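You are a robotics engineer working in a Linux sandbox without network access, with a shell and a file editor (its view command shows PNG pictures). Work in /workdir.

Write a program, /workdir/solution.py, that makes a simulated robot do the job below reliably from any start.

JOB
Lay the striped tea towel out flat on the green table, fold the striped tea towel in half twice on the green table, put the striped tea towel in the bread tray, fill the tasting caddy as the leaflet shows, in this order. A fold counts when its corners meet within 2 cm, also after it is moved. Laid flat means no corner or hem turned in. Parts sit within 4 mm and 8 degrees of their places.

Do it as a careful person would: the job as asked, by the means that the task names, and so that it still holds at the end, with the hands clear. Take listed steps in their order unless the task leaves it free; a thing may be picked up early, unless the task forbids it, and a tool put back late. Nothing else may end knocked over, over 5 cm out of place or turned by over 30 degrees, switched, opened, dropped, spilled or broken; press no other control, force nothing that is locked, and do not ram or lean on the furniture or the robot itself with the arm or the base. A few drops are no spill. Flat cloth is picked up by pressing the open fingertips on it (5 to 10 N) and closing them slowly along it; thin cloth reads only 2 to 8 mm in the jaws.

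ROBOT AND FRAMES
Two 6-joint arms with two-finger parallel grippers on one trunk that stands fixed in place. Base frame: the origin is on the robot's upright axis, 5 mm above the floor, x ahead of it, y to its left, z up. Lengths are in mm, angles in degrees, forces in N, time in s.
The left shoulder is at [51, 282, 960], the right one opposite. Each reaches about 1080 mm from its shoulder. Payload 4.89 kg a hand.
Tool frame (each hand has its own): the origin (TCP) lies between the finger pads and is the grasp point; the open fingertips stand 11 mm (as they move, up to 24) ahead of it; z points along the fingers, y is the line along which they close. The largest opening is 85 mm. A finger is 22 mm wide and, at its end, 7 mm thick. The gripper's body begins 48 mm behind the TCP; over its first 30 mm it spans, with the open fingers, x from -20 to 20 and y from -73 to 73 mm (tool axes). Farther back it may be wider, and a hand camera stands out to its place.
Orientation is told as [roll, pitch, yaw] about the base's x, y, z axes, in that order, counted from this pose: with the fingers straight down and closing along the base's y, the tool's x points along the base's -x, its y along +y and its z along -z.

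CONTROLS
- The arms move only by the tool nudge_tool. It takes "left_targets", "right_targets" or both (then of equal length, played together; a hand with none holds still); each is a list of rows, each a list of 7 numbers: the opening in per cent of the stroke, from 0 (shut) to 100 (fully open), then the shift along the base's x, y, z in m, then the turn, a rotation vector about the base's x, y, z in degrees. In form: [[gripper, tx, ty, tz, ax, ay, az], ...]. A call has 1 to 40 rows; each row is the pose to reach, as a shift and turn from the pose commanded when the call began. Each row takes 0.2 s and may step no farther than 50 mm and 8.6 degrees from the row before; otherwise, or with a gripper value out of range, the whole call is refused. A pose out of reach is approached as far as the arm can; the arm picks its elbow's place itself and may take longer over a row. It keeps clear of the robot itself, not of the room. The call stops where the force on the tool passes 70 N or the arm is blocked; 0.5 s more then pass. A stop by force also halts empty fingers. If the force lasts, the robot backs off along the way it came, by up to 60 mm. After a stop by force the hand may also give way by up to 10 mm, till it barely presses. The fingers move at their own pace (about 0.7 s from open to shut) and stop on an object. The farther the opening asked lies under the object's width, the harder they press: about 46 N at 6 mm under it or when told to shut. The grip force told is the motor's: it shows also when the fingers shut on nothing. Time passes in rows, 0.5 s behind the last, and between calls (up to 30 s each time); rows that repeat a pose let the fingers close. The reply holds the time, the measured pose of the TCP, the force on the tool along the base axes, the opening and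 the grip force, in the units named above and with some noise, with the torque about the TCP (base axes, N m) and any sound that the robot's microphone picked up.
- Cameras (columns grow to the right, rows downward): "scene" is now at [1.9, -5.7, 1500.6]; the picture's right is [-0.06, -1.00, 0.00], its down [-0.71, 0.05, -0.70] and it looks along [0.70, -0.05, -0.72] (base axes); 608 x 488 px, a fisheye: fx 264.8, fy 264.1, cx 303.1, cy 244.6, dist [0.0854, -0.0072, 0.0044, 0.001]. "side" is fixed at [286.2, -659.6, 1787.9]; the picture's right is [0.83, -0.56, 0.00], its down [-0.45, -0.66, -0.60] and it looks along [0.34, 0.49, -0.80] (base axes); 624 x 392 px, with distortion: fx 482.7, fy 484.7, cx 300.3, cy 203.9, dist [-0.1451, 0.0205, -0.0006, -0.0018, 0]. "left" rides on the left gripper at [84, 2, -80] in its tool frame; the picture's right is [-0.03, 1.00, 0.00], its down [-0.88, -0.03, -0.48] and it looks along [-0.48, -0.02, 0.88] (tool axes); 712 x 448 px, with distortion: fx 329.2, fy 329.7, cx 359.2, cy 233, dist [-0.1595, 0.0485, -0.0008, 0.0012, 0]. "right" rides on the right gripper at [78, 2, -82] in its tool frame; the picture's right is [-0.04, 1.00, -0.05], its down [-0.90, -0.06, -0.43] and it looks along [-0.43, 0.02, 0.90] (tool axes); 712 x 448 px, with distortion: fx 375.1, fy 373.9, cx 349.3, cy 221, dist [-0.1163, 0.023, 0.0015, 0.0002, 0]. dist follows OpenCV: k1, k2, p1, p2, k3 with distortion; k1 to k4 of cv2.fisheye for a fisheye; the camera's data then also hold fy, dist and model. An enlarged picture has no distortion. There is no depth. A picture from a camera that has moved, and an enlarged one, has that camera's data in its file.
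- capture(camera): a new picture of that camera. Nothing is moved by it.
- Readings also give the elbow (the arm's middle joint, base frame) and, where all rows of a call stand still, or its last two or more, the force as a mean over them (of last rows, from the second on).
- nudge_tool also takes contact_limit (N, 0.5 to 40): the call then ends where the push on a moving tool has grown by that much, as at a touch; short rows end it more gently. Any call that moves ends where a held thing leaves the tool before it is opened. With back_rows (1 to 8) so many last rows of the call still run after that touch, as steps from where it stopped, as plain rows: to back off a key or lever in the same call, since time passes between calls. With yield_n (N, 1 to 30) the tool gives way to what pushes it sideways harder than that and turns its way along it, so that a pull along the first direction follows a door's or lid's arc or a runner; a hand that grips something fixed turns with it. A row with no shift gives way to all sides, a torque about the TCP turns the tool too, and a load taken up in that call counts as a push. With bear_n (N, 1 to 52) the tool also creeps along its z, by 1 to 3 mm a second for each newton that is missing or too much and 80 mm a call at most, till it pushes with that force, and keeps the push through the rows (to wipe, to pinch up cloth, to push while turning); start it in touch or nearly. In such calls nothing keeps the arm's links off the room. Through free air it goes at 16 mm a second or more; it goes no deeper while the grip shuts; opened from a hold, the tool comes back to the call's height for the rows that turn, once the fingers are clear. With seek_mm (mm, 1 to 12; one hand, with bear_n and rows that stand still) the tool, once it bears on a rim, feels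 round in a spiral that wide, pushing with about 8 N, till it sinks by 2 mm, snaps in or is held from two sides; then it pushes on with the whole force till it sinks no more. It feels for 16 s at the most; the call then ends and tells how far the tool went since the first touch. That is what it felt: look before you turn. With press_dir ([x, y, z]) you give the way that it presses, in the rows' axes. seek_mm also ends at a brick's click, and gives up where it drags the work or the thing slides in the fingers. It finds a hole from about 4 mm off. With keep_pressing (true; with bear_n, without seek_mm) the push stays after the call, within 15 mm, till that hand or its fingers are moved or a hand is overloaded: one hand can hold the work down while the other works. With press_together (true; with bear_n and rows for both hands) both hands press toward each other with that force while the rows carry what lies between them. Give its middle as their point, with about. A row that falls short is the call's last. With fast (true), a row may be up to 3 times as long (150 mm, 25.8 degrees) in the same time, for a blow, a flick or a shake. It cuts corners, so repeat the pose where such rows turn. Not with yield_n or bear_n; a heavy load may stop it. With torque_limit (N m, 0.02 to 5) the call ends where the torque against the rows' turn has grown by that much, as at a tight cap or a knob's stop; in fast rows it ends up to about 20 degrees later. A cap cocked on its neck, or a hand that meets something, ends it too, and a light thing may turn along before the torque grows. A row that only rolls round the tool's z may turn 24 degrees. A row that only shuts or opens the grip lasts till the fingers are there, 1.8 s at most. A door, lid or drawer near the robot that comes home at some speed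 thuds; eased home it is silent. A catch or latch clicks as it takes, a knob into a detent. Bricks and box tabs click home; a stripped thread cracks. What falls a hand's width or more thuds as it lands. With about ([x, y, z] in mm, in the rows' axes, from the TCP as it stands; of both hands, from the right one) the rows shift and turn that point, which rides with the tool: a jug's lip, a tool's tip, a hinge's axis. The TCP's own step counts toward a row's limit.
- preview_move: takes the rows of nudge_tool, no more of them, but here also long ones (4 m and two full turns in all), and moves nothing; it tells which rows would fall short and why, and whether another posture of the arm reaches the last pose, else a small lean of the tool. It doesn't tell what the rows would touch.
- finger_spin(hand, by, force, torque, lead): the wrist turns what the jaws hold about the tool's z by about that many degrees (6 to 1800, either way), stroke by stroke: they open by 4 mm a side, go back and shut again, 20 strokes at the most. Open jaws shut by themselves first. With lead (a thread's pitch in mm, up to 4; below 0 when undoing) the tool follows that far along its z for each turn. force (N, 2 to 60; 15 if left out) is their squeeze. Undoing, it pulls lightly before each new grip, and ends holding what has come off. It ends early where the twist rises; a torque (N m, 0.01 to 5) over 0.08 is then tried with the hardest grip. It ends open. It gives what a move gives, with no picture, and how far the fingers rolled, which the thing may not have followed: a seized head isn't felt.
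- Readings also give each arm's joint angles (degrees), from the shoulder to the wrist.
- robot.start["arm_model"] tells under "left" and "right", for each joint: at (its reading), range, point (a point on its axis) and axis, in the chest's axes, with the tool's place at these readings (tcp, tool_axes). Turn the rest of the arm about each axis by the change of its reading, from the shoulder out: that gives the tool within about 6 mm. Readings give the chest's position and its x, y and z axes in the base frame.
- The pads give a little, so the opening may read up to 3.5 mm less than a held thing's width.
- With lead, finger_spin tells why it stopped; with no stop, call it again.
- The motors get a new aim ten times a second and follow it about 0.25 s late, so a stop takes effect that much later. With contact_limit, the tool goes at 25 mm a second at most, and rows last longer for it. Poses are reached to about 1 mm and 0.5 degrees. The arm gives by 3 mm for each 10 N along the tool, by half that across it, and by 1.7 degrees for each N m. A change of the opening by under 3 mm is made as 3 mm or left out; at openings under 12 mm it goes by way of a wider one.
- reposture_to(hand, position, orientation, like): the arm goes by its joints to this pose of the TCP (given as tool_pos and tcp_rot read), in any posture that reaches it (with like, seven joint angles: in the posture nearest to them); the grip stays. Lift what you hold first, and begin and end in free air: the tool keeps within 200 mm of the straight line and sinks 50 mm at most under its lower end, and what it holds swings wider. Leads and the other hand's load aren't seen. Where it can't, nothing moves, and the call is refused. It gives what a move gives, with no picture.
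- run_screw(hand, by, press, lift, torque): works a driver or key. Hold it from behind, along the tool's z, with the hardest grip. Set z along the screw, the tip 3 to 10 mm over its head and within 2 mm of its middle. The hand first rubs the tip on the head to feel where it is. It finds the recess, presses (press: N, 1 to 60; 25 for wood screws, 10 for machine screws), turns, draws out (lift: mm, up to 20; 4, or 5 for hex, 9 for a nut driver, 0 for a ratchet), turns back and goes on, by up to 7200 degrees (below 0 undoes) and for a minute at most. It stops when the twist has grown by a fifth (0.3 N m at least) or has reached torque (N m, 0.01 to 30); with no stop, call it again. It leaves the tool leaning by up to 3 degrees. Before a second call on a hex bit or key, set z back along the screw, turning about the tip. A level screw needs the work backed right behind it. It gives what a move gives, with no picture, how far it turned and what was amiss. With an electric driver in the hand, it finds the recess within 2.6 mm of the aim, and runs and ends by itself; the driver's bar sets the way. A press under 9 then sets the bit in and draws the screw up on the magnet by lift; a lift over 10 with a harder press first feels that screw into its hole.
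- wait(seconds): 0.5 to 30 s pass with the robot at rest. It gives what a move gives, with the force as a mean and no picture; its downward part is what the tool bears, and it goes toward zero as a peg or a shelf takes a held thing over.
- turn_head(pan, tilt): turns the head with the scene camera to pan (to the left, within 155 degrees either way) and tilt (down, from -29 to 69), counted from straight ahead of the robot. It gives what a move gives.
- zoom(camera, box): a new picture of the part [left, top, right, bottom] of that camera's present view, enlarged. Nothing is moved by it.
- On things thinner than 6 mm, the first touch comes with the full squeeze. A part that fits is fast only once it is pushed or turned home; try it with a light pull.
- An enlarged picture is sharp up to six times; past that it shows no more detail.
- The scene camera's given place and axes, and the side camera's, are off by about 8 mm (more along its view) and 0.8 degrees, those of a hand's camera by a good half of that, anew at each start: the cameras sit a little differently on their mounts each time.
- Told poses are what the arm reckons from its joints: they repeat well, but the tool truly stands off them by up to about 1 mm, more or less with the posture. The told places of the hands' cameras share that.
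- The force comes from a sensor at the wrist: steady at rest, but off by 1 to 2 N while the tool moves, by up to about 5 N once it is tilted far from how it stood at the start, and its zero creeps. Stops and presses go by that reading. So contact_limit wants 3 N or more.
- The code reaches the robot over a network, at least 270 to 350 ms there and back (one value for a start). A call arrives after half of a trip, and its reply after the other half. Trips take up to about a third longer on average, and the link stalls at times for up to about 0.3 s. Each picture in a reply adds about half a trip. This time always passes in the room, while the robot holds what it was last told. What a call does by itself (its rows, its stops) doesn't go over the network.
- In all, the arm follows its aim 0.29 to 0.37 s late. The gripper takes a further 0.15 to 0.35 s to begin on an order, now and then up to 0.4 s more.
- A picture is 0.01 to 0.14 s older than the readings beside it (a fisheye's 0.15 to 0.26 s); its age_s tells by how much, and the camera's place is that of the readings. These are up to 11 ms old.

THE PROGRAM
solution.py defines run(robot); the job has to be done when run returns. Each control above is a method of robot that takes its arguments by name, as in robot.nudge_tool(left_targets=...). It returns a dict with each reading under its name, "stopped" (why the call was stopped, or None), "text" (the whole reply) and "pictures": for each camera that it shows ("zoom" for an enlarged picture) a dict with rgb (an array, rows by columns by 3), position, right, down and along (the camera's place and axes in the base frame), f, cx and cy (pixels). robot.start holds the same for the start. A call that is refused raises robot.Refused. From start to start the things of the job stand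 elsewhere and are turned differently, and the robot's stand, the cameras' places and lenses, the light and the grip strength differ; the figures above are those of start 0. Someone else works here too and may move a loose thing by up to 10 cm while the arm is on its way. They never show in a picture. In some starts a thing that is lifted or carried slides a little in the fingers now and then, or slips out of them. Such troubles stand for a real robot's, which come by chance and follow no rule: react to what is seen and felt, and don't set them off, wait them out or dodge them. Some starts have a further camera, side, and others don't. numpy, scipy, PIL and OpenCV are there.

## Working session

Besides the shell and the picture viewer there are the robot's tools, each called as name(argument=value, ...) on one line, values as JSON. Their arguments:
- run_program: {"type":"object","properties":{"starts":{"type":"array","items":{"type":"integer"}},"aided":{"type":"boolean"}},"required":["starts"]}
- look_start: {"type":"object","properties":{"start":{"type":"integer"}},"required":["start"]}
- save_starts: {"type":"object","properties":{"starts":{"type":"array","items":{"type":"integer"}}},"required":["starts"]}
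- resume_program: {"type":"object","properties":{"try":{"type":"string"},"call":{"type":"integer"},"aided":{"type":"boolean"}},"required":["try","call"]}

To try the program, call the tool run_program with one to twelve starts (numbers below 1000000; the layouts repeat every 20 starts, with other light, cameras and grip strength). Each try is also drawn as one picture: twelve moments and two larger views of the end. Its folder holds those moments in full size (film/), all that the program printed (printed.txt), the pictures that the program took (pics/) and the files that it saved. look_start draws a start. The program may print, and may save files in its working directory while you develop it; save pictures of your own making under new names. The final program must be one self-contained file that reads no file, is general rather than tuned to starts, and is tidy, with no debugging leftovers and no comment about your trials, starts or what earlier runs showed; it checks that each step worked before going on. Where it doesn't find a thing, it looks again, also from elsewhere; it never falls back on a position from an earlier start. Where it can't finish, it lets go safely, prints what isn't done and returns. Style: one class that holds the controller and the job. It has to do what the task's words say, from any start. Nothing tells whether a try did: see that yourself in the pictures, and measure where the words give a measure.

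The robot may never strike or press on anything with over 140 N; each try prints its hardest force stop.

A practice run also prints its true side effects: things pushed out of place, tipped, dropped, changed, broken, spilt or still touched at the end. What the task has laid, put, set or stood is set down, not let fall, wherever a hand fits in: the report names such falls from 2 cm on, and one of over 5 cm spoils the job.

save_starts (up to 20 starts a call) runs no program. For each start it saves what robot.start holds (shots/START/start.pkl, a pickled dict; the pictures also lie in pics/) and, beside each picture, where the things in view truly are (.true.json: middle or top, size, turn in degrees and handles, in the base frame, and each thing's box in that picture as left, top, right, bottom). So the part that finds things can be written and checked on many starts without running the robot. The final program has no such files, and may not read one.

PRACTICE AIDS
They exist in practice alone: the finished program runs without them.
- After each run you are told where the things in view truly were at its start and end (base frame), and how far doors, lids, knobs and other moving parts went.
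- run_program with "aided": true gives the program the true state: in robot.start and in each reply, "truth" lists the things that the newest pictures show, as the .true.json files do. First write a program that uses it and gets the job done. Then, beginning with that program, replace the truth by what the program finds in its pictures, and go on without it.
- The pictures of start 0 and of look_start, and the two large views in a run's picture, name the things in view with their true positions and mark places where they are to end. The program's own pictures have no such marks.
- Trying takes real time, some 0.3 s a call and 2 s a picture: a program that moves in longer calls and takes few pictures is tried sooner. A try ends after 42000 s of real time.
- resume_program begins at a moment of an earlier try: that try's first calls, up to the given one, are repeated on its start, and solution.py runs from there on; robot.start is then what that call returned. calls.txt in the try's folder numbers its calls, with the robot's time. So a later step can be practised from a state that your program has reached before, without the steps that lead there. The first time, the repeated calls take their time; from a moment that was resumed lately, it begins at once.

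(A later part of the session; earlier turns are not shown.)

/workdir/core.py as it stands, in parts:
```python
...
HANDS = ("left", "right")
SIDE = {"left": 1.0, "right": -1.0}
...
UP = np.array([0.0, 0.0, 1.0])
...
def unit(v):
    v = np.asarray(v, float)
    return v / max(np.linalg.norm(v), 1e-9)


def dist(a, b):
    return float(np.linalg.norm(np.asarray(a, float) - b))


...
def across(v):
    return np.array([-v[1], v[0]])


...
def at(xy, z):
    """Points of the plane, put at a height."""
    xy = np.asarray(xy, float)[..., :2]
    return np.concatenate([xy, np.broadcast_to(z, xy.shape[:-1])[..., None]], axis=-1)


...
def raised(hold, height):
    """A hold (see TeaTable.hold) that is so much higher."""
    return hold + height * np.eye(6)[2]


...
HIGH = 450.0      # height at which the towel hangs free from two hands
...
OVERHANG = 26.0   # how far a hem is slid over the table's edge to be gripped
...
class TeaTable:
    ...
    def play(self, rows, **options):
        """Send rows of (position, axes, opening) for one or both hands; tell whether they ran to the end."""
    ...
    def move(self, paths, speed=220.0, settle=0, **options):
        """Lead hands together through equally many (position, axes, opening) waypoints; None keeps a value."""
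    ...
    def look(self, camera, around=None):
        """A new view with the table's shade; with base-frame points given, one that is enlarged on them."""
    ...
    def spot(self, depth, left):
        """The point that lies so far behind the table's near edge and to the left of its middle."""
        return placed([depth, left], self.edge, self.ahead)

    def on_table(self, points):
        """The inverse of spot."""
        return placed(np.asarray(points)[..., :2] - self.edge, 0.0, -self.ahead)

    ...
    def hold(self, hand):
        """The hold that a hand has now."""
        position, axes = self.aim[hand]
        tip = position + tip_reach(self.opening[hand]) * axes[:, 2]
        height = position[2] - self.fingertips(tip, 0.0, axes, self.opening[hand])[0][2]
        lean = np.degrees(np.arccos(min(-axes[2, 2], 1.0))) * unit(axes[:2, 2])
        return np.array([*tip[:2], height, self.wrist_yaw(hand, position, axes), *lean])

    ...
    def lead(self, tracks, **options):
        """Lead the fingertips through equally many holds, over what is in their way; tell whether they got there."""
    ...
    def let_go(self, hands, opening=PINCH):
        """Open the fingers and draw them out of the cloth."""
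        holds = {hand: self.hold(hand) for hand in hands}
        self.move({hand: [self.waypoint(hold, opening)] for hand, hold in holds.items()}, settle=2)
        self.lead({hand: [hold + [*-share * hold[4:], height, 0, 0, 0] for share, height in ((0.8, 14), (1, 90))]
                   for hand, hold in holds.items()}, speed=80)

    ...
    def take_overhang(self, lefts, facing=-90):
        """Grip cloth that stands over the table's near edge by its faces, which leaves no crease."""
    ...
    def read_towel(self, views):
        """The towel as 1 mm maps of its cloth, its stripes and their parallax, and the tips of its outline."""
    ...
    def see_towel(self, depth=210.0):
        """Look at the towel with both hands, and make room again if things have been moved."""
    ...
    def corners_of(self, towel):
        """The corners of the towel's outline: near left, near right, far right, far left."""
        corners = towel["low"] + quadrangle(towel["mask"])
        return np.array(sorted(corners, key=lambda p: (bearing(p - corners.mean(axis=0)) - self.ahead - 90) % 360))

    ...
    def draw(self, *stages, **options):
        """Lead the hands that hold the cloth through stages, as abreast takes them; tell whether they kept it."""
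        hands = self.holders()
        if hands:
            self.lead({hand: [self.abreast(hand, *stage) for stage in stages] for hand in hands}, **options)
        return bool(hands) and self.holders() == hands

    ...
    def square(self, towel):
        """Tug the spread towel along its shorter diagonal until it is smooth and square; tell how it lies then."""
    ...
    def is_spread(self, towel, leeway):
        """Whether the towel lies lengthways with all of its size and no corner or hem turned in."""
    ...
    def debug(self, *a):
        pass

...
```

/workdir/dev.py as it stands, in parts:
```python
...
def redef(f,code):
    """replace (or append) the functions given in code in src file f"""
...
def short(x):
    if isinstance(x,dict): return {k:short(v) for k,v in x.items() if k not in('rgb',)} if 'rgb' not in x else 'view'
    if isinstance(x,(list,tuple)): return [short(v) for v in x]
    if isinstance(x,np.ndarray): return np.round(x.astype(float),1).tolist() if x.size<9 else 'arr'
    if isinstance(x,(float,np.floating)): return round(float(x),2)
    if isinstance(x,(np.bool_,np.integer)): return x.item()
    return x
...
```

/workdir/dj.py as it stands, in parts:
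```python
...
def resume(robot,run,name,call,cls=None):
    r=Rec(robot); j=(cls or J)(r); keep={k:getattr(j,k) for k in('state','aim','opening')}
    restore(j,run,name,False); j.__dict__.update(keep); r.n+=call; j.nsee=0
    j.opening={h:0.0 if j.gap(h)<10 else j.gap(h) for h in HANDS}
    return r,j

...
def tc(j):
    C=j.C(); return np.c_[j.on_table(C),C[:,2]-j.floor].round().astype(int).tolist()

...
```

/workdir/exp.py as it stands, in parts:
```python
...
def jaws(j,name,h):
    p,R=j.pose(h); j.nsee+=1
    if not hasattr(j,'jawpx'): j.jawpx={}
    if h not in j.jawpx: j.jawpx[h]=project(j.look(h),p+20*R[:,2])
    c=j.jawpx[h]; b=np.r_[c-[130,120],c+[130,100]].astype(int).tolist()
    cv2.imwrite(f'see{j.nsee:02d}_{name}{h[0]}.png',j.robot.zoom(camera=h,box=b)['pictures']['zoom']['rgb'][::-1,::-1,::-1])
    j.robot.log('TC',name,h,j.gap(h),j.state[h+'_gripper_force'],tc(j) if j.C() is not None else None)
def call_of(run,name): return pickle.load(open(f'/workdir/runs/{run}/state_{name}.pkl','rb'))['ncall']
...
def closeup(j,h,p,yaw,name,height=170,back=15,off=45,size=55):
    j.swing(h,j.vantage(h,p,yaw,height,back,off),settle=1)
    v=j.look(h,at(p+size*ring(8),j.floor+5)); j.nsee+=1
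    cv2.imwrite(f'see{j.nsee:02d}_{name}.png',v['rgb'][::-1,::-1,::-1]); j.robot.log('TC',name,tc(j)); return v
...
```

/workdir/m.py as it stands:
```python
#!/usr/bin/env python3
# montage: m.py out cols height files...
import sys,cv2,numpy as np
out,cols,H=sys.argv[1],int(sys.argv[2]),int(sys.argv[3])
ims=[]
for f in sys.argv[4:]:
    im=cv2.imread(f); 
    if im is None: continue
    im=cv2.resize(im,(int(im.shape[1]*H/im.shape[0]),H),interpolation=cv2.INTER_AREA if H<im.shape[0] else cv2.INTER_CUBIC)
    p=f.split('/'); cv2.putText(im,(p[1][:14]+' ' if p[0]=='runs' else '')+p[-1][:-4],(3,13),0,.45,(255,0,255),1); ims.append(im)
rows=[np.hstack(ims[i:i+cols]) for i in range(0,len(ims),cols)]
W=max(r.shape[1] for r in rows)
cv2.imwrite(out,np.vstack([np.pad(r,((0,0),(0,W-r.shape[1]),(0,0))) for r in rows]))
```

View /workdir/v/a.png

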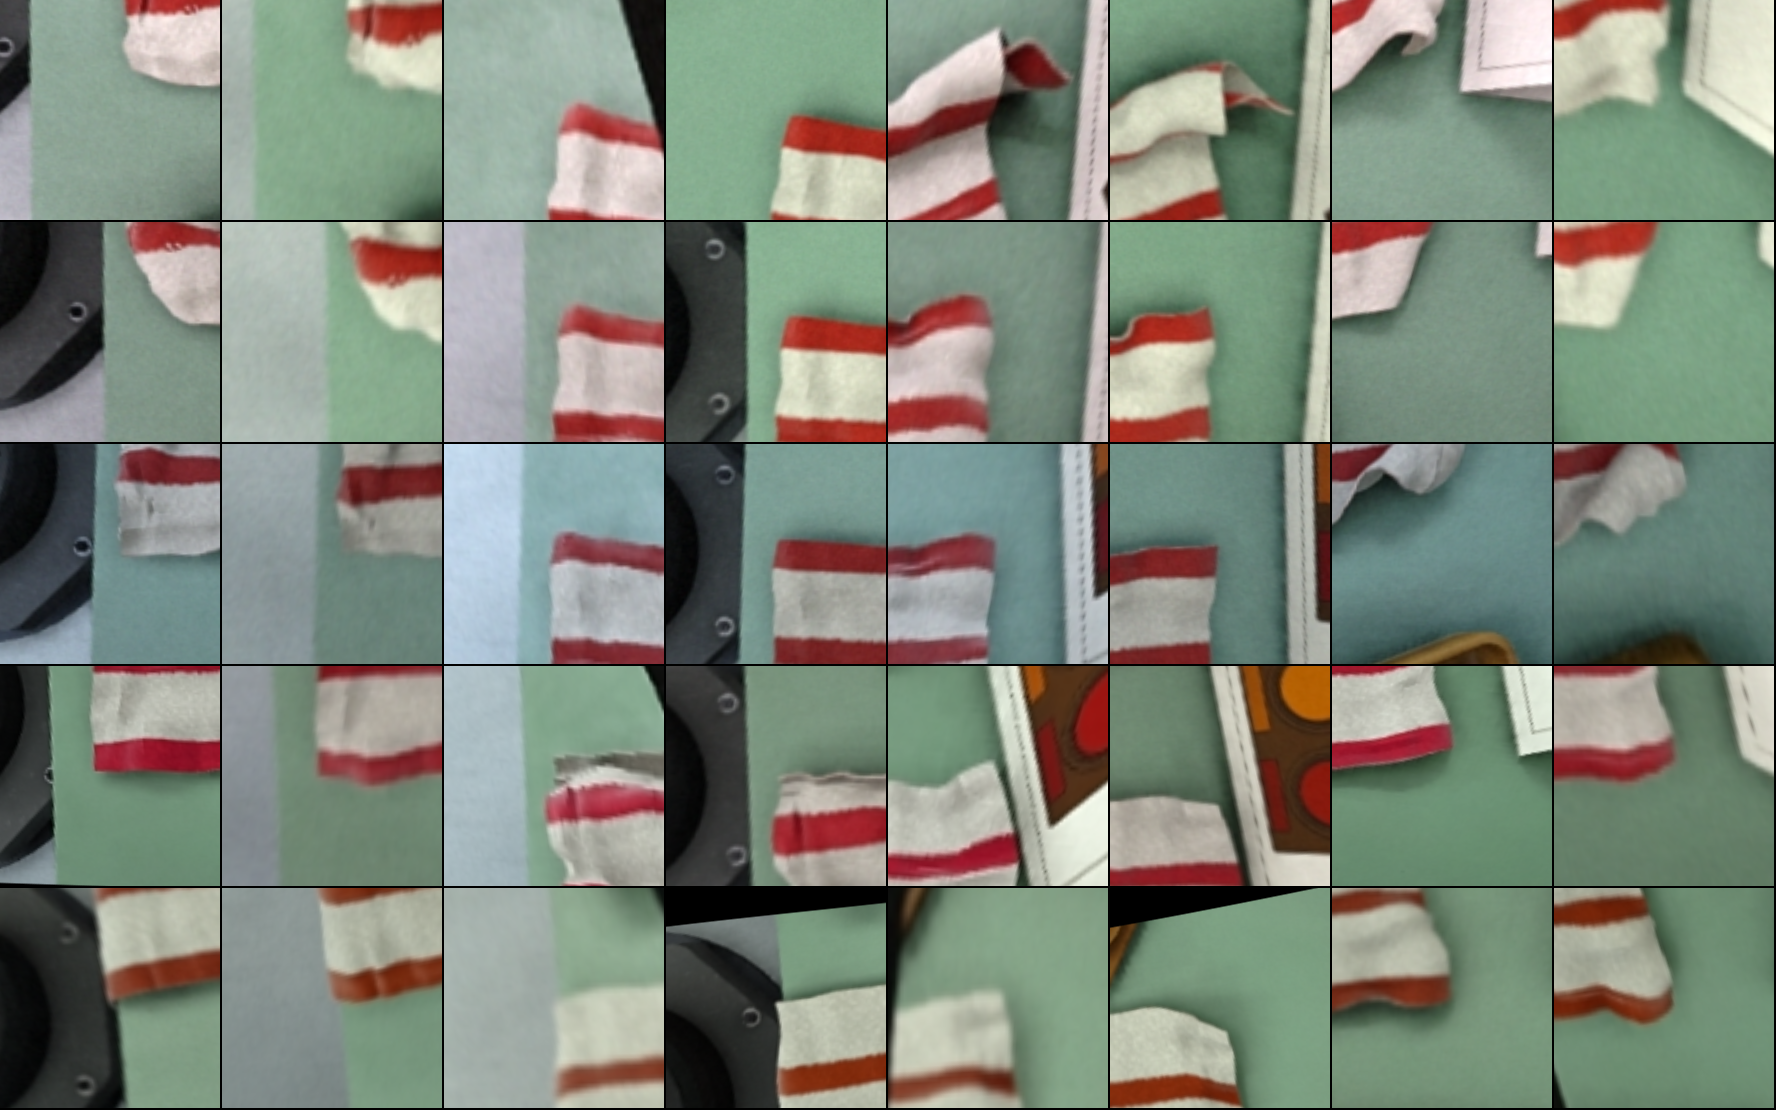

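```bash
cd /workdir && cp -r src src_042 && cat > e.py <<'E'
from dev import *
redef('q_','''
    def rub(self, strokes, press=10):
        """Press both hands' shut fingers on the cloth and draw it along strokes of equally many points."""
        holds = {hand: np.array([*stroke[0], 13, self.hold(hand)[3], 0, 0]) for hand, stroke in strokes.items()}
        self.move({hand: [(None, None, 0.0)] for hand in HANDS})
        if self.lead({hand: [raised(hold, 50), hold] for hand, hold in holds.items()}, speed=180):
            legs = np.linalg.norm(np.diff(list(strokes.values()), axis=1), axis=-1).max(axis=0)
            rows = {hand: [stroke[0]] * 5 for hand, stroke in strokes.items()}
            for (k, leg), hand in itertools.product(enumerate(legs), strokes):
                rows[hand] += list(np.linspace(*strokes[hand][k:k + 2], 3 + int(leg / max(8, legs.sum() / 28))))
            self.play({hand: [(self.aim[hand][0] + at(point - points[0], 0), self.aim[hand][1], 0.0) for point in points]
                       for hand, points in rows.items()}, bear_n=press, press_dir=[0, 0, -1])
        self.move({hand: [(self.aim[hand][0] + 40 * UP, None, None), (self.aim[hand][0] + 60 * UP, None, 14.0)]
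                   for hand in HANDS}, speed=120)
''')
E
python3 e.py; cat > solution.py <<'E'
import sys; sys.path.insert(0,"/workdir")
from exp import *
def run(robot):
    r,j=resume(robot,'042_start43','see13',call_of('042_start43','see13'))
    j.film=j.film+('laid',)
    t=j.read_towel([j.look(h) for h in HANDS]); left,right=j.corners_of(t)[:2]
    along,width=unit(left-right),dist(left,right)
    j.rub({h:[c-90*across(along)-SIDE[h]*50*along]+[j.spot(90-o,j.bed+SIDE[h]*(width/2-50)) for o in (75,-8)] for h,c in zip(HANDS,(left,right))})
    t=j.see_towel(); left,right=j.corners_of(t)[:2]
    along,width=unit(left-right),dist(left,right)
    j.rub({h:[c-90*across(along)-SIDE[h]*50*along]+[j.spot(90-o,j.bed+SIDE[h]*(width/2-50)) for o in (75,OVERHANG)] for h,c in zip(HANDS,(left,right))})
    j.debug('over')
    span=width-44
    j.facing={h:-SIDE[h]*90 for h in HANDS}
    j.take_overhang({h:j.bed+SIDE[h]*span/2 for h in HANDS})
    for h in HANDS: jaws(j,'took',h)
    S=lambda *st:[(d,z,span,(l,0)) for d,z,l in st]
    j.draw(*S((60,70,45),(130,290,25),(70,HIGH,0)),speed=130,settle=3); j.debug('hang')
    j.draw(*S((-70,HIGH-30,0),(-50,90,0),(40,45,-16),(270,22,-35),(300,5,-35)),speed=130,settle=1); j.debug('laid')
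    j.let_go(HANDS,22.)
    t=j.see_towel(); Q=j.corners_of(t); far=j.on_table(Q[2:])[:,0].mean()
    j.rub({h:[j.spot(d,j.bed+SIDE[h]*90) for d in (far-130,425-130)] for h in HANDS})
    t=j.see_towel(); j.is_spread(t,1)
E
python3 -c "
from exp import *
print(call_of('042_start43','see13'),call_of('042_start41','see17'),call_of('042_start40','see22'))"; grep "STATE" runs/042_start41/log.txt | tr '\n' ' '
```

```text
147 174 244
STATE see01 call 28 STATE see02 call 60 STATE see03 call 63 STATE see05 call 82 STATE see07 call 101 STATE see09 call 122 STATE see12 call 140 STATE see13 call 148 STATE see16 call 166 STATE see17 call 174 
```

resume_program(try="042_start43", call=147, aided=true)

```text
start 43: the program ran to its end; ended at 504 s after 41 calls; force stops 0; side effects: none; picture: runs/043_start43/film.png
truly, at the start (base frame, mm): striped tea towel middle [761.0, 39.0, 748.0], its own corners [[887.0, 44.0, 743.0], [784.0, 77.0, 732.0], [707.0, 26.0, 732.0], [771.0, 63.0, 767.0]], 20% lying open; green table top [885.0, 50.0, 731.0], turned -90.0 degrees; bread tray top [794.0, 334.0, 736.0], turned -104.0 degrees; strawberry jam jar middle [888.0, -104.0, 753.0], turned -165.0 degrees; spoon pot middle [932.0, -364.0, 756.0], turned -148.0 degrees; marmalade jar middle [966.0, -268.0, 753.0], turned -164.0 degrees; spoon pot middle [704.0, -214.0, 756.0], turned -173.0 degrees; blueberry jam jar middle [731.0, -98.0, 753.0], turned -153.0 degrees; spoon pot middle [631.0, -333.0, 756.0], turned 178.0 degrees; plain mini bagel middle [635.0, -456.0, 744.0], turned -107.0 degrees; green tea mini bagel middle [664.0, -553.0, 744.0], turned 7.0 degrees; cocoa mini bagel middle [780.0, -477.0, 744.0], turned -48.0 degrees; tasting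 caddy middle [821.0, -277.0, 742.0], turned -111.0 degrees; bread tray middle [794.0, 334.0, 747.0], turned -104.0 degrees; dowel middle [880.0, -532.0, 807.0], turned -150.0 degrees; plain mini bagel middle [801.0, -568.0, 744.0], turned 165.0 degrees
truly, at the end (base frame, mm): striped tea towel middle [800.0, 43.0, 734.0], its own corners [[589.0, -96.0, 740.0], [648.0, 156.0, 755.0], [979.0, 163.0, 762.0], [996.0, -103.0, 737.0]], 92% lying open; green table top [885.0, 50.0, 731.0], turned -90.0 degrees; bread tray top [794.0, 334.0, 736.0], turned -104.0 degrees; strawberry jam jar middle [642.0, -240.0, 753.0], turned -168.0 degrees; spoon pot middle [932.0, -364.0, 756.0], turned -148.0 degrees; marmalade jar middle [966.0, -268.0, 753.0], turned -164.0 degrees; spoon pot middle [704.0, -214.0, 756.0], turned -173.0 degrees; blueberry jam jar middle [692.0, -297.0, 753.0], turned -168.0 degrees; spoon pot middle [631.0, -333.0, 756.0], turned 178.0 degrees; bread tray middle [794.0, 334.0, 747.0], turned -104.0 degrees; tasting caddy middle [821.0, -277.0, 742.0], turned -111.0 degrees; leaflet middle [1159.0, -57.0, 873.0], turned -85.0 degrees
```

```bash
cd /workdir && grep -h "^TC\|^DBG\|STOP" runs/043_start43/log.txt | cut -c1-200; tail -n 4 runs/043_start43/log.txt | cut -c1-100; python3 m.py v/a.png 5 330 runs/043_start43/see*.png
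```

```text
TC top [[421, -151, 0], [365, 104, 0], [59, 106, 1], [29, -149, 0]] [0.91, 745.0]
TC top [[390, -178, 0], [350, 78, 0], [4, 120, 0], [9, -155, 0]] [0.9, 747.0]
DBG over []
TC over [[358, -181, 0], [320, 76, 0], [2, 122, -28], [-17, -154, -20]]
TC took left 2.4 44.5 [[359, -173, 0], [315, 81, 0], [5, 110, 0], [-19, -149, 23]]
TC took right 1.5 43.8 [[359, -173, 0], [315, 81, 0], [5, 110, 0], [-19, -149, 23]]
DBG hang []
TC hang [[63, -145, 63], [58, 107, 107], [67, 110, 437], [65, -148, 472]]
DBG laid []
TC laid [[-18, -149, -83], [-31, 109, -37], [291, 109, 4], [302, -152, 27]]
TC top [[-16, -149, -84], [-31, 109, -37], [302, 111, 29], [322, -153, 5]] [0.79, 761.0]
TC top [[8, -150, 8], [65, 103, 23], [396, 113, 30], [415, -153, 5]] [0.92, 762.0]
DBG spread? [[398.1, 426.3], [291.4, 284.4], 4.32, 22.07, 0.36, [32.4, 138.3, -8.1, -150.3, 418.2, -154.7, 430.3, 129.5]]
STATE see09 call 188
TC top [[8, -150, 8], [65, 103, 23], [396, 113, 30], [415, -153, 5]] [0.92, 762.0]
DBG spread? [[398.1, 426.3], [291.4, 284.4], 4.32, 22.07, 0.36, [32.4, 138.3, -8.1, -150.3, 418.2, -
>> is_spread [{'low': [491.8, -286.9], 'mask': 'arr', 'red': 'arr', 'parallax': 'arr', 'views': ['vi
```

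View /workdir/v/a.png

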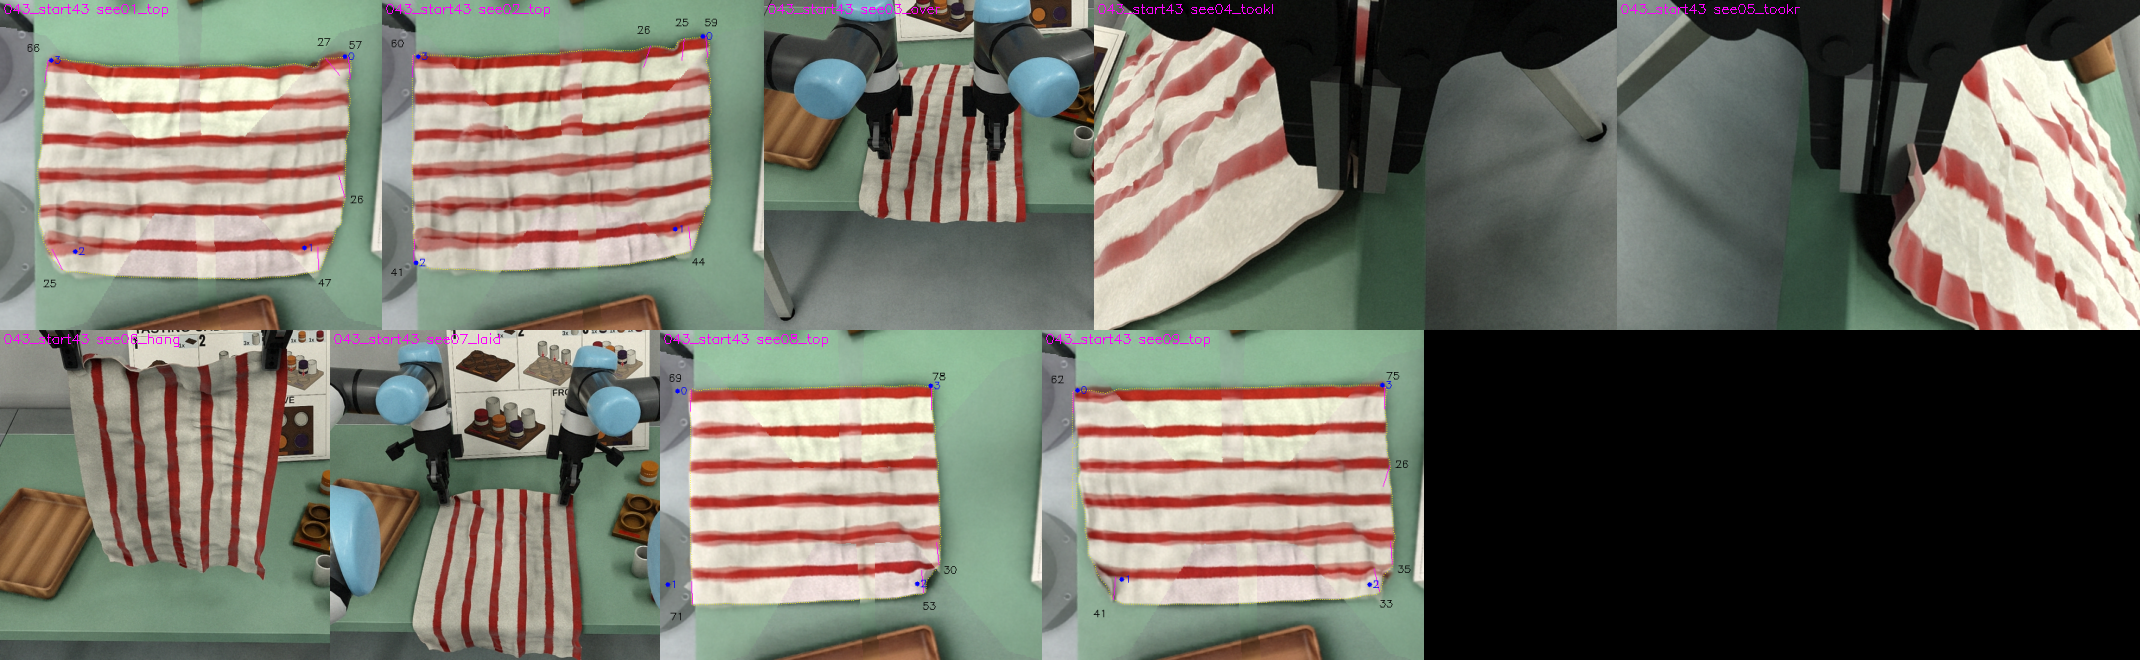

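```bash
cd /workdir && cat >> exp.py <<'E'
def sweep(j,Q,k,lift=1.0):
    c=Q[k]; hand='left' if k in(0,3) else 'right'; hem=unit(Q[k^1]-c); side=unit(Q[3-k]-c); way=-unit(hem+side)
    places={hand:c-70*way,OTHER[hand]:c+190*hem+70*side}
    j.move({h:[(None,None,0.0)] for h in HANDS})
    H={h:np.array([*p,13,j.hold(h)[3],0,0]) for h,p in places.items()}
    j.lead({h:[raised(H[h],50),H[h]] for h in H},speed=180)
    j.move({h:[(None,None,None)] for h in HANDS},settle=7,bear_n=9,press_dir=[0,0,-1])
    H={h:j.hold(h) for h in HANDS}; j.robot.log('NOTE',short(H))
    j.lead({hand:[raised(H[hand],lift),H[hand]+[*75*way,lift,0,0,0]],OTHER[hand]:[raised(H[OTHER[hand]],-2.5)]*2},speed=40,settle=1)
    j.move({h:[(j.aim[h][0]+40*UP,None,None),(j.aim[h][0]+60*UP,None,14.)] for h in HANDS},speed=120)
E
cat > solution.py <<'E'
import sys; sys.path.insert(0,"/workdir")
from exp import *
def run(robot):
    r,j=resume(robot,'043_start43','see09',188)
    t=j.read_towel([j.look(h) for h in HANDS]); Q=j.corners_of(t)
    sweep(j,Q,0); sweep(j,Q,3)
    t=j.see_towel(); j.is_spread(t,1)
    t=j.square(t); j.is_spread(t,1)
E
```

```text
(no output)
```

resume_program(try="043_start43", call=188, aided=true)

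```text
start 43: the program ran to its end; ended at 553 s after 24 calls; force stops 0; side effects: none; picture: runs/044_start43/film.png
truly, at the start (base frame, mm): striped tea towel middle [761.0, 39.0, 748.0], its own corners [[887.0, 44.0, 743.0], [784.0, 77.0, 732.0], [707.0, 26.0, 732.0], [771.0, 63.0, 767.0]], 20% lying open; green table top [885.0, 50.0, 731.0], turned -90.0 degrees; bread tray top [794.0, 334.0, 736.0], turned -104.0 degrees; strawberry jam jar middle [888.0, -104.0, 753.0], turned -165.0 degrees; spoon pot middle [932.0, -364.0, 756.0], turned -148.0 degrees; marmalade jar middle [966.0, -268.0, 753.0], turned -164.0 degrees; spoon pot middle [704.0, -214.0, 756.0], turned -173.0 degrees; blueberry jam jar middle [731.0, -98.0, 753.0], turned -153.0 degrees; spoon pot middle [631.0, -333.0, 756.0], turned 178.0 degrees; plain mini bagel middle [635.0, -456.0, 744.0], turned -107.0 degrees; green tea mini bagel middle [664.0, -553.0, 744.0], turned 7.0 degrees; cocoa mini bagel middle [780.0, -477.0, 744.0], turned -48.0 degrees; tasting caddy middle [821.0, -277.0, 742.0], turned -111.0 degrees; bread tray middle [794.0, 334.0, 747.0], turned -104.0 degrees; dowel middle [880.0, -532.0, 807.0], turned -150.0 degrees; plain mini bagel middle [801.0, -568.0, 744.0], turned 165.0 degrees
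truly, at the end (base frame, mm): striped tea towel middle [785.0, 92.0, 734.0], its own corners [[574.0, -37.0, 737.0], [631.0, 217.0, 756.0], [979.0, 217.0, 759.0], [982.0, -57.0, 737.0]], 93% lying open; green table top [885.0, 50.0, 731.0], turned -90.0 degrees; bread tray top [794.0, 334.0, 736.0], turned -104.0 degrees; strawberry jam jar middle [642.0, -240.0, 753.0], turned -168.0 degrees; spoon pot middle [932.0, -364.0, 756.0], turned -148.0 degrees; marmalade jar middle [966.0, -268.0, 753.0], turned -164.0 degrees; spoon pot middle [704.0, -214.0, 756.0], turned -173.0 degrees; blueberry jam jar middle [692.0, -297.0, 753.0], turned -168.0 degrees; spoon pot middle [631.0, -333.0, 756.0], turned 178.0 degrees; bread tray middle [794.0, 334.0, 747.0], turned -104.0 degrees; tasting caddy middle [821.0, -277.0, 742.0], turned -111.0 degrees; leaflet middle [1159.0, -57.0, 873.0], turned -85.0 degrees
```

```bash
cd /workdir && grep -v "capture\|STATE\|>>" runs/044_start43/log.txt | cut -c1-220 | head -n 22;  grep -h "^TC\|^DBG\|STOP" runs/044_start43/log.txt | cut -c1-200; python3 m.py v/a.png 4 400 runs/044_start43/see*.png
```

```text
TC top [[8, -150, 8], [65, 103, 23], [396, 113, 30], [415, -153, 5]] [0.92, 762.0]
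#193 nudge_tool t=507.8 real=6 L[1] [792.0, 147.9, 1042.5] [0, 0, -91] F[-0.4, -1.0, -0.8] g0.0 R[1] [795.5, -55.7, 1037.7] [0, 0, 90] F[-0.3, -0.2, 0.5] g0.0 
#194 nudge_tool t=510.9 real=10 L[10] [661.1, 138.2, 768.7] [0, 0, -91] F[-0.9, -0.2, -0.6] g0.0 R[10] [658.5, 1.3, 768.4] [0, 0, 90] F[-0.4, -0.1, 0.5] g0.0 
#195 nudge_tool t=513.5 real=17 L[8] [661.6, 138.0, 756.9] [0, 0, -91] F[0.4, 0.2, 7.6] g0.0 R[8] [658.5, 1.6, 756.1] [0, 0, 90] F[0.0, -1.3, 8.2] g0.0 {'bear_n': 9, 'press_dir': [0, 0, -1]}
NOTE {'left': [661.8, 138.0, 1.2, -90.7, 0.4, -0.1], 'right': [658.6, 1.6, 0.4, 89.9, 0.3, 0.1]}
#196 nudge_tool t=517.1 real=32 L[12] [614.9, 192.6, 756.7] [1, -1, -91] F[2.4, -9.7, 6.5] g0.0 R[12] [657.6, 3.8, 756.5] [0, 0, 90] F[-2.4, 5.3, 8.3] g0.0 
#197 nudge_tool t=519.4 real=39 L[3] [612.7, 195.8, 813.5] [0, 0, -91] F[-0.4, -0.7, -1.1] g14.1 R[3] [658.2, 1.4, 811.5] [0, 0, 90] F[-0.7, -0.4, 0.3] g14.1 
#198 nudge_tool t=521.3 real=41 L[1] [612.7, 195.8, 813.5] [0, 0, -91] F[-0.5, -0.7, -1.0] g0.0 R[1] [658.2, 1.3, 811.4] [0, 0, 90] F[-0.3, -0.3, 0.2] g0.0 
#199 nudge_tool t=525.0 real=46 L[12] [958.6, 132.7, 769.7] [7, -2, -91] F[0.1, -1.2, -0.9] g0.0 R[12] [928.9, -10.6, 771.2] [-11, -5, 90] F[-0.4, -0.4, 0.1] g0.0 
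#200 nudge_tool t=527.6 real=54 L[8] [959.9, 132.6, 757.6] [8, -2, -91] F[-2.0, -0.2, 9.3] g0.0 R[8] [929.3, -10.3, 757.2] [-11, -5, 90] F[-1.7, -0.8, 8.7] g0.0 {'bear_n': 9, 'press_dir': [0, 0, -1]}
NOTE {'left': [963.0, 131.6, 0.8, -90.7, 7.5, -2.4], 'right': [933.9, -8.1, -0.2, 89.9, 11.1, 5.2]}
#201 nudge_tool t=531.1 real=67 L[12] [1009.8, 184.2, 756.8] [16, -5, -91] F[-3.8, -2.9, 6.0] g0.0 R[12] [929.6, -9.7, 757.3] [-11, -5, 90] F[-0.2, 1.5, 8.0] g0.0 
#202 nudge_tool t=533.5 real=73 L[3] [1011.1, 185.0, 812.6] [16, -5, -91] F[-0.6, 0.1, -0.8] g14.1 R[3] [929.2, -10.7, 810.9] [-11, -5, 90] F[-0.6, -0.2, 0.0] g14.1 
#203 nudge_tool t=537.1 real=76 L[13] [791.6, 147.4, 1042.5] [0, 0, -91] F[-0.5, -0.8, -0.7] g14.1 R[13] [795.8, -55.8, 1038.0] [0, 0, 89] F[-0.4, -0.3, 0.9] g14.1 
TC top [[-2, -89, 4], [50, 162, 24], [402, 160, 24], [392, -105, 5]] [0.91, 756.0]
DBG spread? [[412.3, 393.8], [297.0, 275.8], 1.82, 27.79, 0.48, [11.0, 195.3, -4.1, -101.3, 389.6, -110.8, 422.1, 163.1]]
#206 nudge_tool t=540.3 real=80 L[1] [791.6, 147.4, 1042.5] [0, 0, -91] F[-0.4, -1.2, -0.5] g0.0 R[1] [795.8, -55.7, 1038.1] [0, 0, 89] F[-0.5, -0.4, 0.5] g0.0 
#207 nudge_tool t=543.5 real=85 L[10] [648.1, 204.4, 768.6] [0, 0, -91] F[-0.6, -0.1, -0.3] g0.0 R[10] [913.2, -16.9, 769.9] [-7, -4, 89] F[-0.2, 0.0, 0.2] g0.0 
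#208 nudge_tool t=546.3 real=93 L[9] [642.8, 210.0, 756.9] [1, 0, -91] F[1.6, -3.1, 8.9] g0.0 R[9] [920.5, -21.8, 756.9] [-7, -4, 90] F[-2.6, 1.7, 11.0] g0.0 {'bear_n': 10, 'press_dir': [0, 0, -1]}
#209 nudge_tool t=548.5 real=98 L[3] [640.4, 210.6, 811.3] [0, 0, -91] F[-0.3, -0.3, -0.7] g14.1 R[3] [920.6, -23.1, 810.1] [-7, -3, 89] F[-0.3, -0.7, -0.3] g14.1 
#210 nudge_tool t=551.8 real=101 L[11] [791.9, 148.1, 1042.9] [0, 0, -91] F[-0.4, -0.5, -1.1] g14.1 R[11] [796.0, -56.0, 1037.7] [0, 0, 90] F[0.0, -0.1, 0.0] g14.1 
TC top [[-7, -91, 5], [48, 164, 24], [396, 167, 27], [401, -107, 5]] [0.93, 759.0]
TC top [[8, -150, 8], [65, 103, 23], [396, 113, 30], [415, -153, 5]] [0.92, 762.0]
TC top [[-2, -89, 4], [50, 162, 24], [402, 160, 24], [392, -105, 5]] [0.91, 756.0]
DBG spread? [[412.3, 393.8], [297.0, 275.8], 1.82, 27.79, 0.48, [11.0, 195.3, -4.1, -101.3, 389.6, -110.8, 422.1, 163.1]]
TC top [[-7, -91, 5], [48, 164, 24], [396, 167, 27], [401, -107, 5]] [0.93, 759.0]
DBG spread? [[408.1, 408.6], [296.2, 283.5], 0.58, 25.95, 0.38, [9.6, 196.4, -9.1, -99.1, 399.3, -114.3, 416.8, 168.6]]
```

View /workdir/v/a.png

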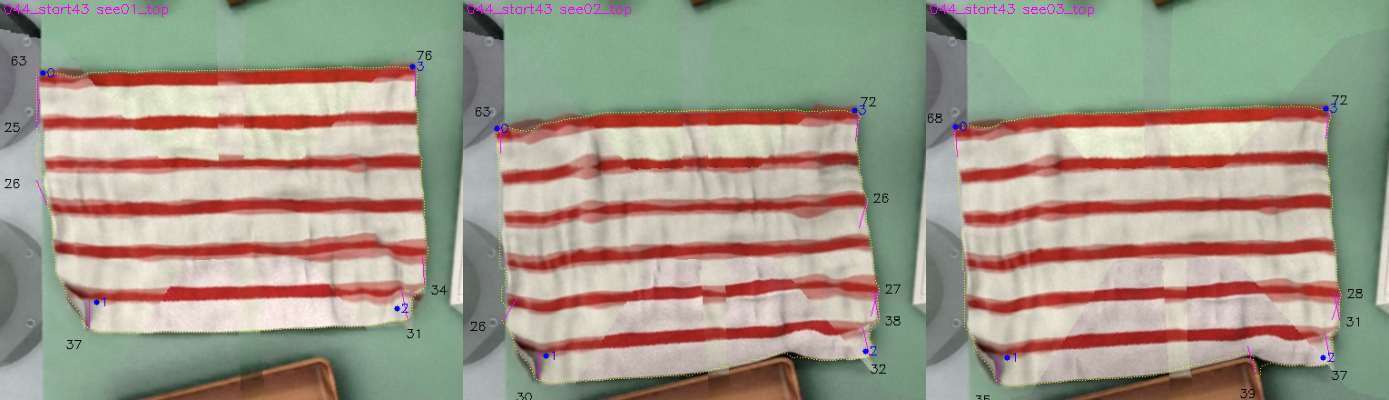

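```bash
cd /workdir && cat > solution.py <<'E'
import sys; sys.path.insert(0,"/workdir")
from exp import *
def run(robot):
    r,j=resume(robot,'043_start43','see09',188)
    t=j.read_towel([j.look(h) for h in HANDS]); Q=j.corners_of(t)
    sweep(j,Q,0,4.5); sweep(j,Q,3,4.5)
    t=j.see_towel(); j.is_spread(t,1)
E
```

```text
(no output)
```

resume_program(try="043_start43", call=188, aided=true)

```text
start 43: the program ran to its end; ended at 538 s after 17 calls; force stops 0; side effects: none; picture: runs/045_start43/film.png
truly, at the start (base frame, mm): striped tea towel middle [761.0, 39.0, 748.0], its own corners [[887.0, 44.0, 743.0], [784.0, 77.0, 732.0], [707.0, 26.0, 732.0], [771.0, 63.0, 767.0]], 20% lying open; green table top [885.0, 50.0, 731.0], turned -90.0 degrees; bread tray top [794.0, 334.0, 736.0], turned -104.0 degrees; strawberry jam jar middle [888.0, -104.0, 753.0], turned -165.0 degrees; spoon pot middle [932.0, -364.0, 756.0], turned -148.0 degrees; marmalade jar middle [966.0, -268.0, 753.0], turned -164.0 degrees; spoon pot middle [704.0, -214.0, 756.0], turned -173.0 degrees; blueberry jam jar middle [731.0, -98.0, 753.0], turned -153.0 degrees; spoon pot middle [631.0, -333.0, 756.0], turned 178.0 degrees; plain mini bagel middle [635.0, -456.0, 744.0], turned -107.0 degrees; green tea mini bagel middle [664.0, -553.0, 744.0], turned 7.0 degrees; cocoa mini bagel middle [780.0, -477.0, 744.0], turned -48.0 degrees; tasting caddy middle [821.0, -277.0, 742.0], turned -111.0 degrees; bread tray middle [794.0, 334.0, 747.0], turned -104.0 degrees; dowel middle [880.0, -532.0, 807.0], turned -150.0 degrees; plain mini bagel middle [801.0, -568.0, 744.0], turned 165.0 degrees
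truly, at the end (base frame, mm): striped tea towel middle [825.0, 77.0, 734.0], its own corners [[619.0, -64.0, 737.0], [647.0, 204.0, 762.0], [1022.0, 219.0, 751.0], [1022.0, -51.0, 737.0]], 91% lying open; green table top [885.0, 50.0, 731.0], turned -90.0 degrees; bread tray top [794.0, 334.0, 736.0], turned -104.0 degrees; strawberry jam jar middle [642.0, -240.0, 753.0], turned -168.0 degrees; spoon pot middle [932.0, -364.0, 756.0], turned -148.0 degrees; marmalade jar middle [966.0, -268.0, 753.0], turned -164.0 degrees; spoon pot middle [704.0, -214.0, 756.0], turned -173.0 degrees; blueberry jam jar middle [692.0, -297.0, 753.0], turned -168.0 degrees; spoon pot middle [631.0, -333.0, 756.0], turned 178.0 degrees; bread tray middle [794.0, 334.0, 747.0], turned -104.0 degrees; tasting caddy middle [821.0, -277.0, 742.0], turned -111.0 degrees; leaflet middle [1159.0, -57.0, 873.0], turned -85.0 degrees
```

```bash
cd /workdir && grep "#196\|#201" runs/045_start43/log.txt | cut -c1-220;  grep -h "^TC\|^DBG\|STOP" runs/045_start43/log.txt | cut -c1-200; python3 m.py v/a.png 4 400 runs/045_start43/see*.png
```

```text
#196 nudge_tool t=517.1 real=37 L[12] [613.7, 195.9, 757.3] [0, 0, -91] F[0.3, -2.4, 0.3] g0.0 R[12] [658.5, 1.8, 756.1] [0, 0, 90] F[-2.0, -0.9, 8.9] g0.0 
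#201 nudge_tool t=530.9 real=73 L[12] [1009.8, 183.8, 758.0] [16, -4, -92] F[-2.0, -2.2, 1.9] g0.0 R[12] [930.4, -9.0, 756.6] [-11, -6, 90] F[0.6, 2.8, 8.1] g0.0 
TC top [[8, -150, 8], [65, 103, 23], [396, 113, 30], [415, -153, 5]] [0.92, 762.0]
TC top [[38, -117, 5], [64, 151, 30], [439, 169, 19], [441, -101, 5]] [0.91, 762.0]
DBG spread? [[398.0, 396.3], [285.9, 288.4], 3.89, 11.68, 0.4, [49.3, 160.6, 38.8, -125.1, 435.0, -115.0, 447.2, 173.1]]
```

View /workdir/v/a.png

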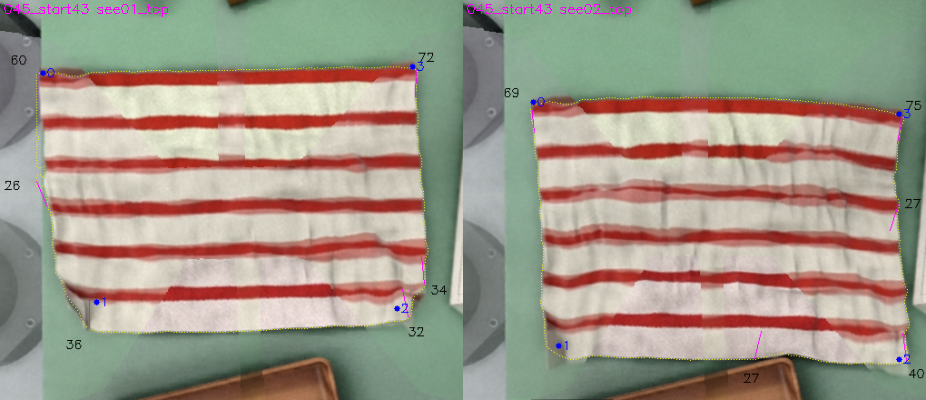

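```bash
cd /workdir && python3 - <<'E'
s=open('exp.py').read()
s=s.replace("    j.move({h:[(None,None,0.0)] for h in HANDS})\n    H={h:np.array([*p,13,","    j.move({hand:[(None,None,0.0)],OTHER[hand]:[(None,None,24.0)]})\n    H={h:np.array([*p,13,").replace("[*75*way,lift","[*82*way,lift")
open('exp.py','w').write(s)
E
sed -i 's/4\.5/7/g' solution.py
```

```text
(no output)
```

resume_program(try="043_start43", call=188, aided=true)

```text
start 43: the program ran to its end; ended at 539 s after 17 calls; force stops 0; side effects: none; picture: runs/046_start43/film.png
truly, at the start (base frame, mm): striped tea towel middle [761.0, 39.0, 748.0], its own corners [[887.0, 44.0, 743.0], [784.0, 77.0, 732.0], [707.0, 26.0, 732.0], [771.0, 63.0, 767.0]], 20% lying open; green table top [885.0, 50.0, 731.0], turned -90.0 degrees; bread tray top [794.0, 334.0, 736.0], turned -104.0 degrees; strawberry jam jar middle [888.0, -104.0, 753.0], turned -165.0 degrees; spoon pot middle [932.0, -364.0, 756.0], turned -148.0 degrees; marmalade jar middle [966.0, -268.0, 753.0], turned -164.0 degrees; spoon pot middle [704.0, -214.0, 756.0], turned -173.0 degrees; blueberry jam jar middle [731.0, -98.0, 753.0], turned -153.0 degrees; spoon pot middle [631.0, -333.0, 756.0], turned 178.0 degrees; plain mini bagel middle [635.0, -456.0, 744.0], turned -107.0 degrees; green tea mini bagel middle [664.0, -553.0, 744.0], turned 7.0 degrees; cocoa mini bagel middle [780.0, -477.0, 744.0], turned -48.0 degrees; tasting caddy middle [821.0, -277.0, 742.0], turned -111.0 degrees; bread tray middle [794.0, 334.0, 747.0], turned -104.0 degrees; dowel middle [880.0, -532.0, 807.0], turned -150.0 degrees; plain mini bagel middle [801.0, -568.0, 744.0], turned 165.0 degrees
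truly, at the end (base frame, mm): striped tea towel middle [794.0, 51.0, 734.0], its own corners [[588.0, -94.0, 738.0], [613.0, 180.0, 764.0], [997.0, 193.0, 746.0], [992.0, -91.0, 737.0]], 94% lying open; green table top [885.0, 50.0, 731.0], turned -90.0 degrees; bread tray top [794.0, 334.0, 736.0], turned -104.0 degrees; strawberry jam jar middle [642.0, -240.0, 753.0], turned -168.0 degrees; spoon pot middle [932.0, -364.0, 756.0], turned -148.0 degrees; marmalade jar middle [966.0, -268.0, 753.0], turned -164.0 degrees; spoon pot middle [704.0, -214.0, 756.0], turned -173.0 degrees; blueberry jam jar middle [692.0, -297.0, 753.0], turned -168.0 degrees; spoon pot middle [631.0, -333.0, 756.0], turned 178.0 degrees; bread tray middle [794.0, 334.0, 747.0], turned -104.0 degrees; tasting caddy middle [821.0, -277.0, 742.0], turned -111.0 degrees; leaflet middle [1159.0, -57.0, 873.0], turned -85.0 degrees
```

```bash
cd /workdir && grep "#196\|#201" runs/046_start43/log.txt | cut -c1-220;  grep -h "^TC\|^DBG\|STOP" runs/046_start43/log.txt | cut -c1-200; python3 m.py v/a.png 4 400 runs/046_start43/see*.png
```

```text
#196 nudge_tool t=517.4 real=31 L[14] [609.2, 201.6, 759.6] [0, 0, -91] F[0.3, 0.0, -0.8] g0.0 R[14] [658.2, 1.6, 756.2] [0, 0, 90] F[-2.3, -1.6, 11.0] g24.0 
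#201 nudge_tool t=531.3 real=64 L[13] [1015.1, 189.5, 766.5] [17, -4, -91] F[-0.9, -1.6, -0.5] g0.0 R[13] [929.2, -10.6, 757.6] [-11, -5, 90] F[-0.8, -0.5, 5.1] g24.4 
TC top [[8, -150, 8], [65, 103, 23], [396, 113, 30], [415, -153, 5]] [0.92, 762.0]
TC top [[7, -148, 6], [30, 127, 32], [414, 143, 14], [411, -141, 5]] [0.94, 764.0]
DBG spread? [[409.5, 413.1], [290.2, 291.3], 3.14, 10.61, 0.35, [12.7, 139.8, 0.1, -150.1, 413.2, -143.4, 422.1, 147.8]]
```

View /workdir/v/a.png

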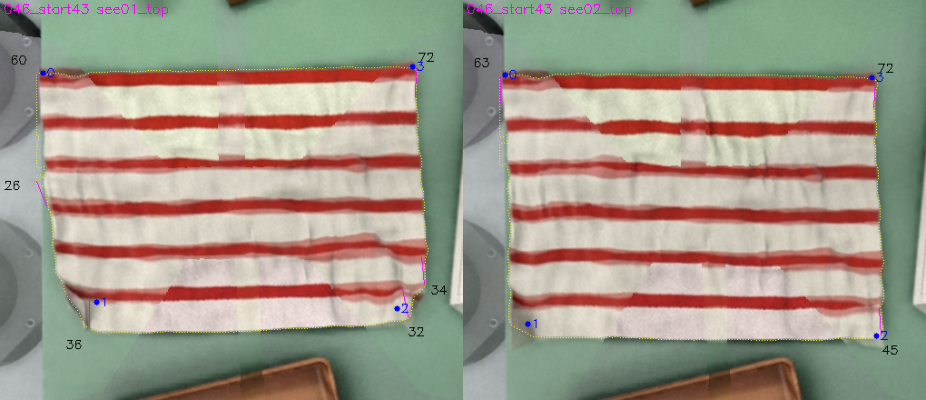

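```bash
cd /workdir && python3 - <<'E'
s=open('exp.py').read()
s=s.replace("def sweep(j,Q,k,lift=1.0):","def sweep(j,Q,k,lift=7.0,far=82,hold=0):").replace("[*82*way,lift","[*far*way,lift").replace("speed=40,settle=1)\n","speed=40,settle=1)\n    if hold:\n        j.move({hand:[(None,None,None)]},settle=6,bear_n=15,press_dir=[0,0,-1],keep_pressing=True); j.robot.wait(seconds=hold); j.robot.capture(camera=hand); j.robot.log('TC pressed',tc(j))\n")
open('exp.py','w').write(s)
E
cat > solution.py <<'E'
import sys; sys.path.insert(0,"/workdir")
from exp import *
def run(robot):
    r,j=resume(robot,'043_start43','see09',188)
    t=j.read_towel([j.look(h) for h in HANDS]); Q=j.corners_of(t)
    for hold in (1,12):
        sweep(j,Q,0,7,62,hold)
        t=j.see_towel(); j.is_spread(t,1); Q=j.corners_of(t)
    closeup(j,'left',Q[0],-30,'c')
E
```

```text
(no output)
```

resume_program(try="043_start43", call=188, aided=true)

```text
start 43: the program ran to its end; ended at 572 s after 30 calls; force stops 0; side effects: none; picture: runs/047_start43/film.png
truly, at the start (base frame, mm): striped tea towel middle [761.0, 39.0, 748.0], its own corners [[887.0, 44.0, 743.0], [784.0, 77.0, 732.0], [707.0, 26.0, 732.0], [771.0, 63.0, 767.0]], 20% lying open; green table top [885.0, 50.0, 731.0], turned -90.0 degrees; bread tray top [794.0, 334.0, 736.0], turned -104.0 degrees; strawberry jam jar middle [888.0, -104.0, 753.0], turned -165.0 degrees; spoon pot middle [932.0, -364.0, 756.0], turned -148.0 degrees; marmalade jar middle [966.0, -268.0, 753.0], turned -164.0 degrees; spoon pot middle [704.0, -214.0, 756.0], turned -173.0 degrees; blueberry jam jar middle [731.0, -98.0, 753.0], turned -153.0 degrees; spoon pot middle [631.0, -333.0, 756.0], turned 178.0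 degrees; plain mini bagel middle [635.0, -456.0, 744.0], turned -107.0 degrees; green tea mini bagel middle [664.0, -553.0, 744.0], turned 7.0 degrees; cocoa mini bagel middle [780.0, -477.0, 744.0], turned -48.0 degrees; tasting caddy middle [821.0, -277.0, 742.0], turned -111.0 degrees; bread tray middle [794.0, 334.0, 747.0], turned -104.0 degrees; dowel middle [880.0, -532.0, 807.0], turned -150.0 degrees; plain mini bagel middle [801.0, -568.0, 744.0], turned 165.0 degrees
truly, at the end (base frame, mm): striped tea towel middle [787.0, 53.0, 734.0], its own corners [[585.0, -93.0, 737.0], [598.0, 178.0, 762.0], [959.0, 185.0, 762.0], [989.0, -81.0, 737.0]], 92% lying open; green table top [885.0, 50.0, 731.0], turned -90.0 degrees; bread tray top [794.0, 334.0, 736.0], turned -104.0 degrees; strawberry jam jar middle [642.0, -240.0, 753.0], turned -168.0 degrees; spoon pot middle [932.0, -364.0, 756.0], turned -148.0 degrees; marmalade jar middle [966.0, -268.0, 753.0], turned -164.0 degrees; spoon pot middle [704.0, -214.0, 756.0], turned -173.0 degrees; blueberry jam jar middle [692.0, -297.0, 753.0], turned -168.0 degrees; spoon pot middle [631.0, -333.0, 756.0], turned 178.0 degrees; bread tray middle [794.0, 334.0, 747.0], turned -104.0 degrees; plain mini bagel middle [635.0, -456.0, 744.0], turned -107.0 degrees; green tea mini bagel middle [664.0, -553.0, 744.0], turned 7.0 degrees; collar middle [694.0, -639.0, 739.0], turned 172.0 degrees; cocoa mini bagel middle [780.0, -477.0, 744.0], turned -48.0 degrees
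```

```bash
cd /workdir && grep -h "^TC\|^DBG\|STOP" runs/047_start43/log.txt | cut -c1-200; python3 m.py v/a.png 4 400 runs/047_start43/see*.png
```

```text
TC top [[8, -150, 8], [65, 103, 23], [396, 113, 30], [415, -153, 5]] [0.92, 762.0]
TC pressed [[8, -151, 7], [13, 134, 4], [391, 119, 30], [410, -147, 5]]
TC top [[9, -151, 8], [34, 124, 31], [391, 119, 30], [410, -147, 5]] [0.94, 763.0]
DBG spread? [[406.1, 415.2], [296.7, 288.0], 2.93, 21.14, 0.34, [17.8, 143.3, -1.9, -152.7, 413.2, -149.0, 423.9, 138.9]]
TC pressed [[4, -146, 5], [-1, 131, 5], [376, 135, 30], [408, -131, 5]]
TC top [[4, -147, 5], [15, 124, 30], [376, 135, 30], [408, -131, 5]] [0.92, 762.0]
DBG spread? [[408.2, 409.6], [287.2, 292.1], 2.46, 22.34, 0.4, [-1.2, 133.0, 1.3, -154.2, 410.4, -134.5, 406.2, 157.6]]
TC c [[4, -147, 5], [15, 124, 30], [376, 135, 30], [408, -131, 5]]
```

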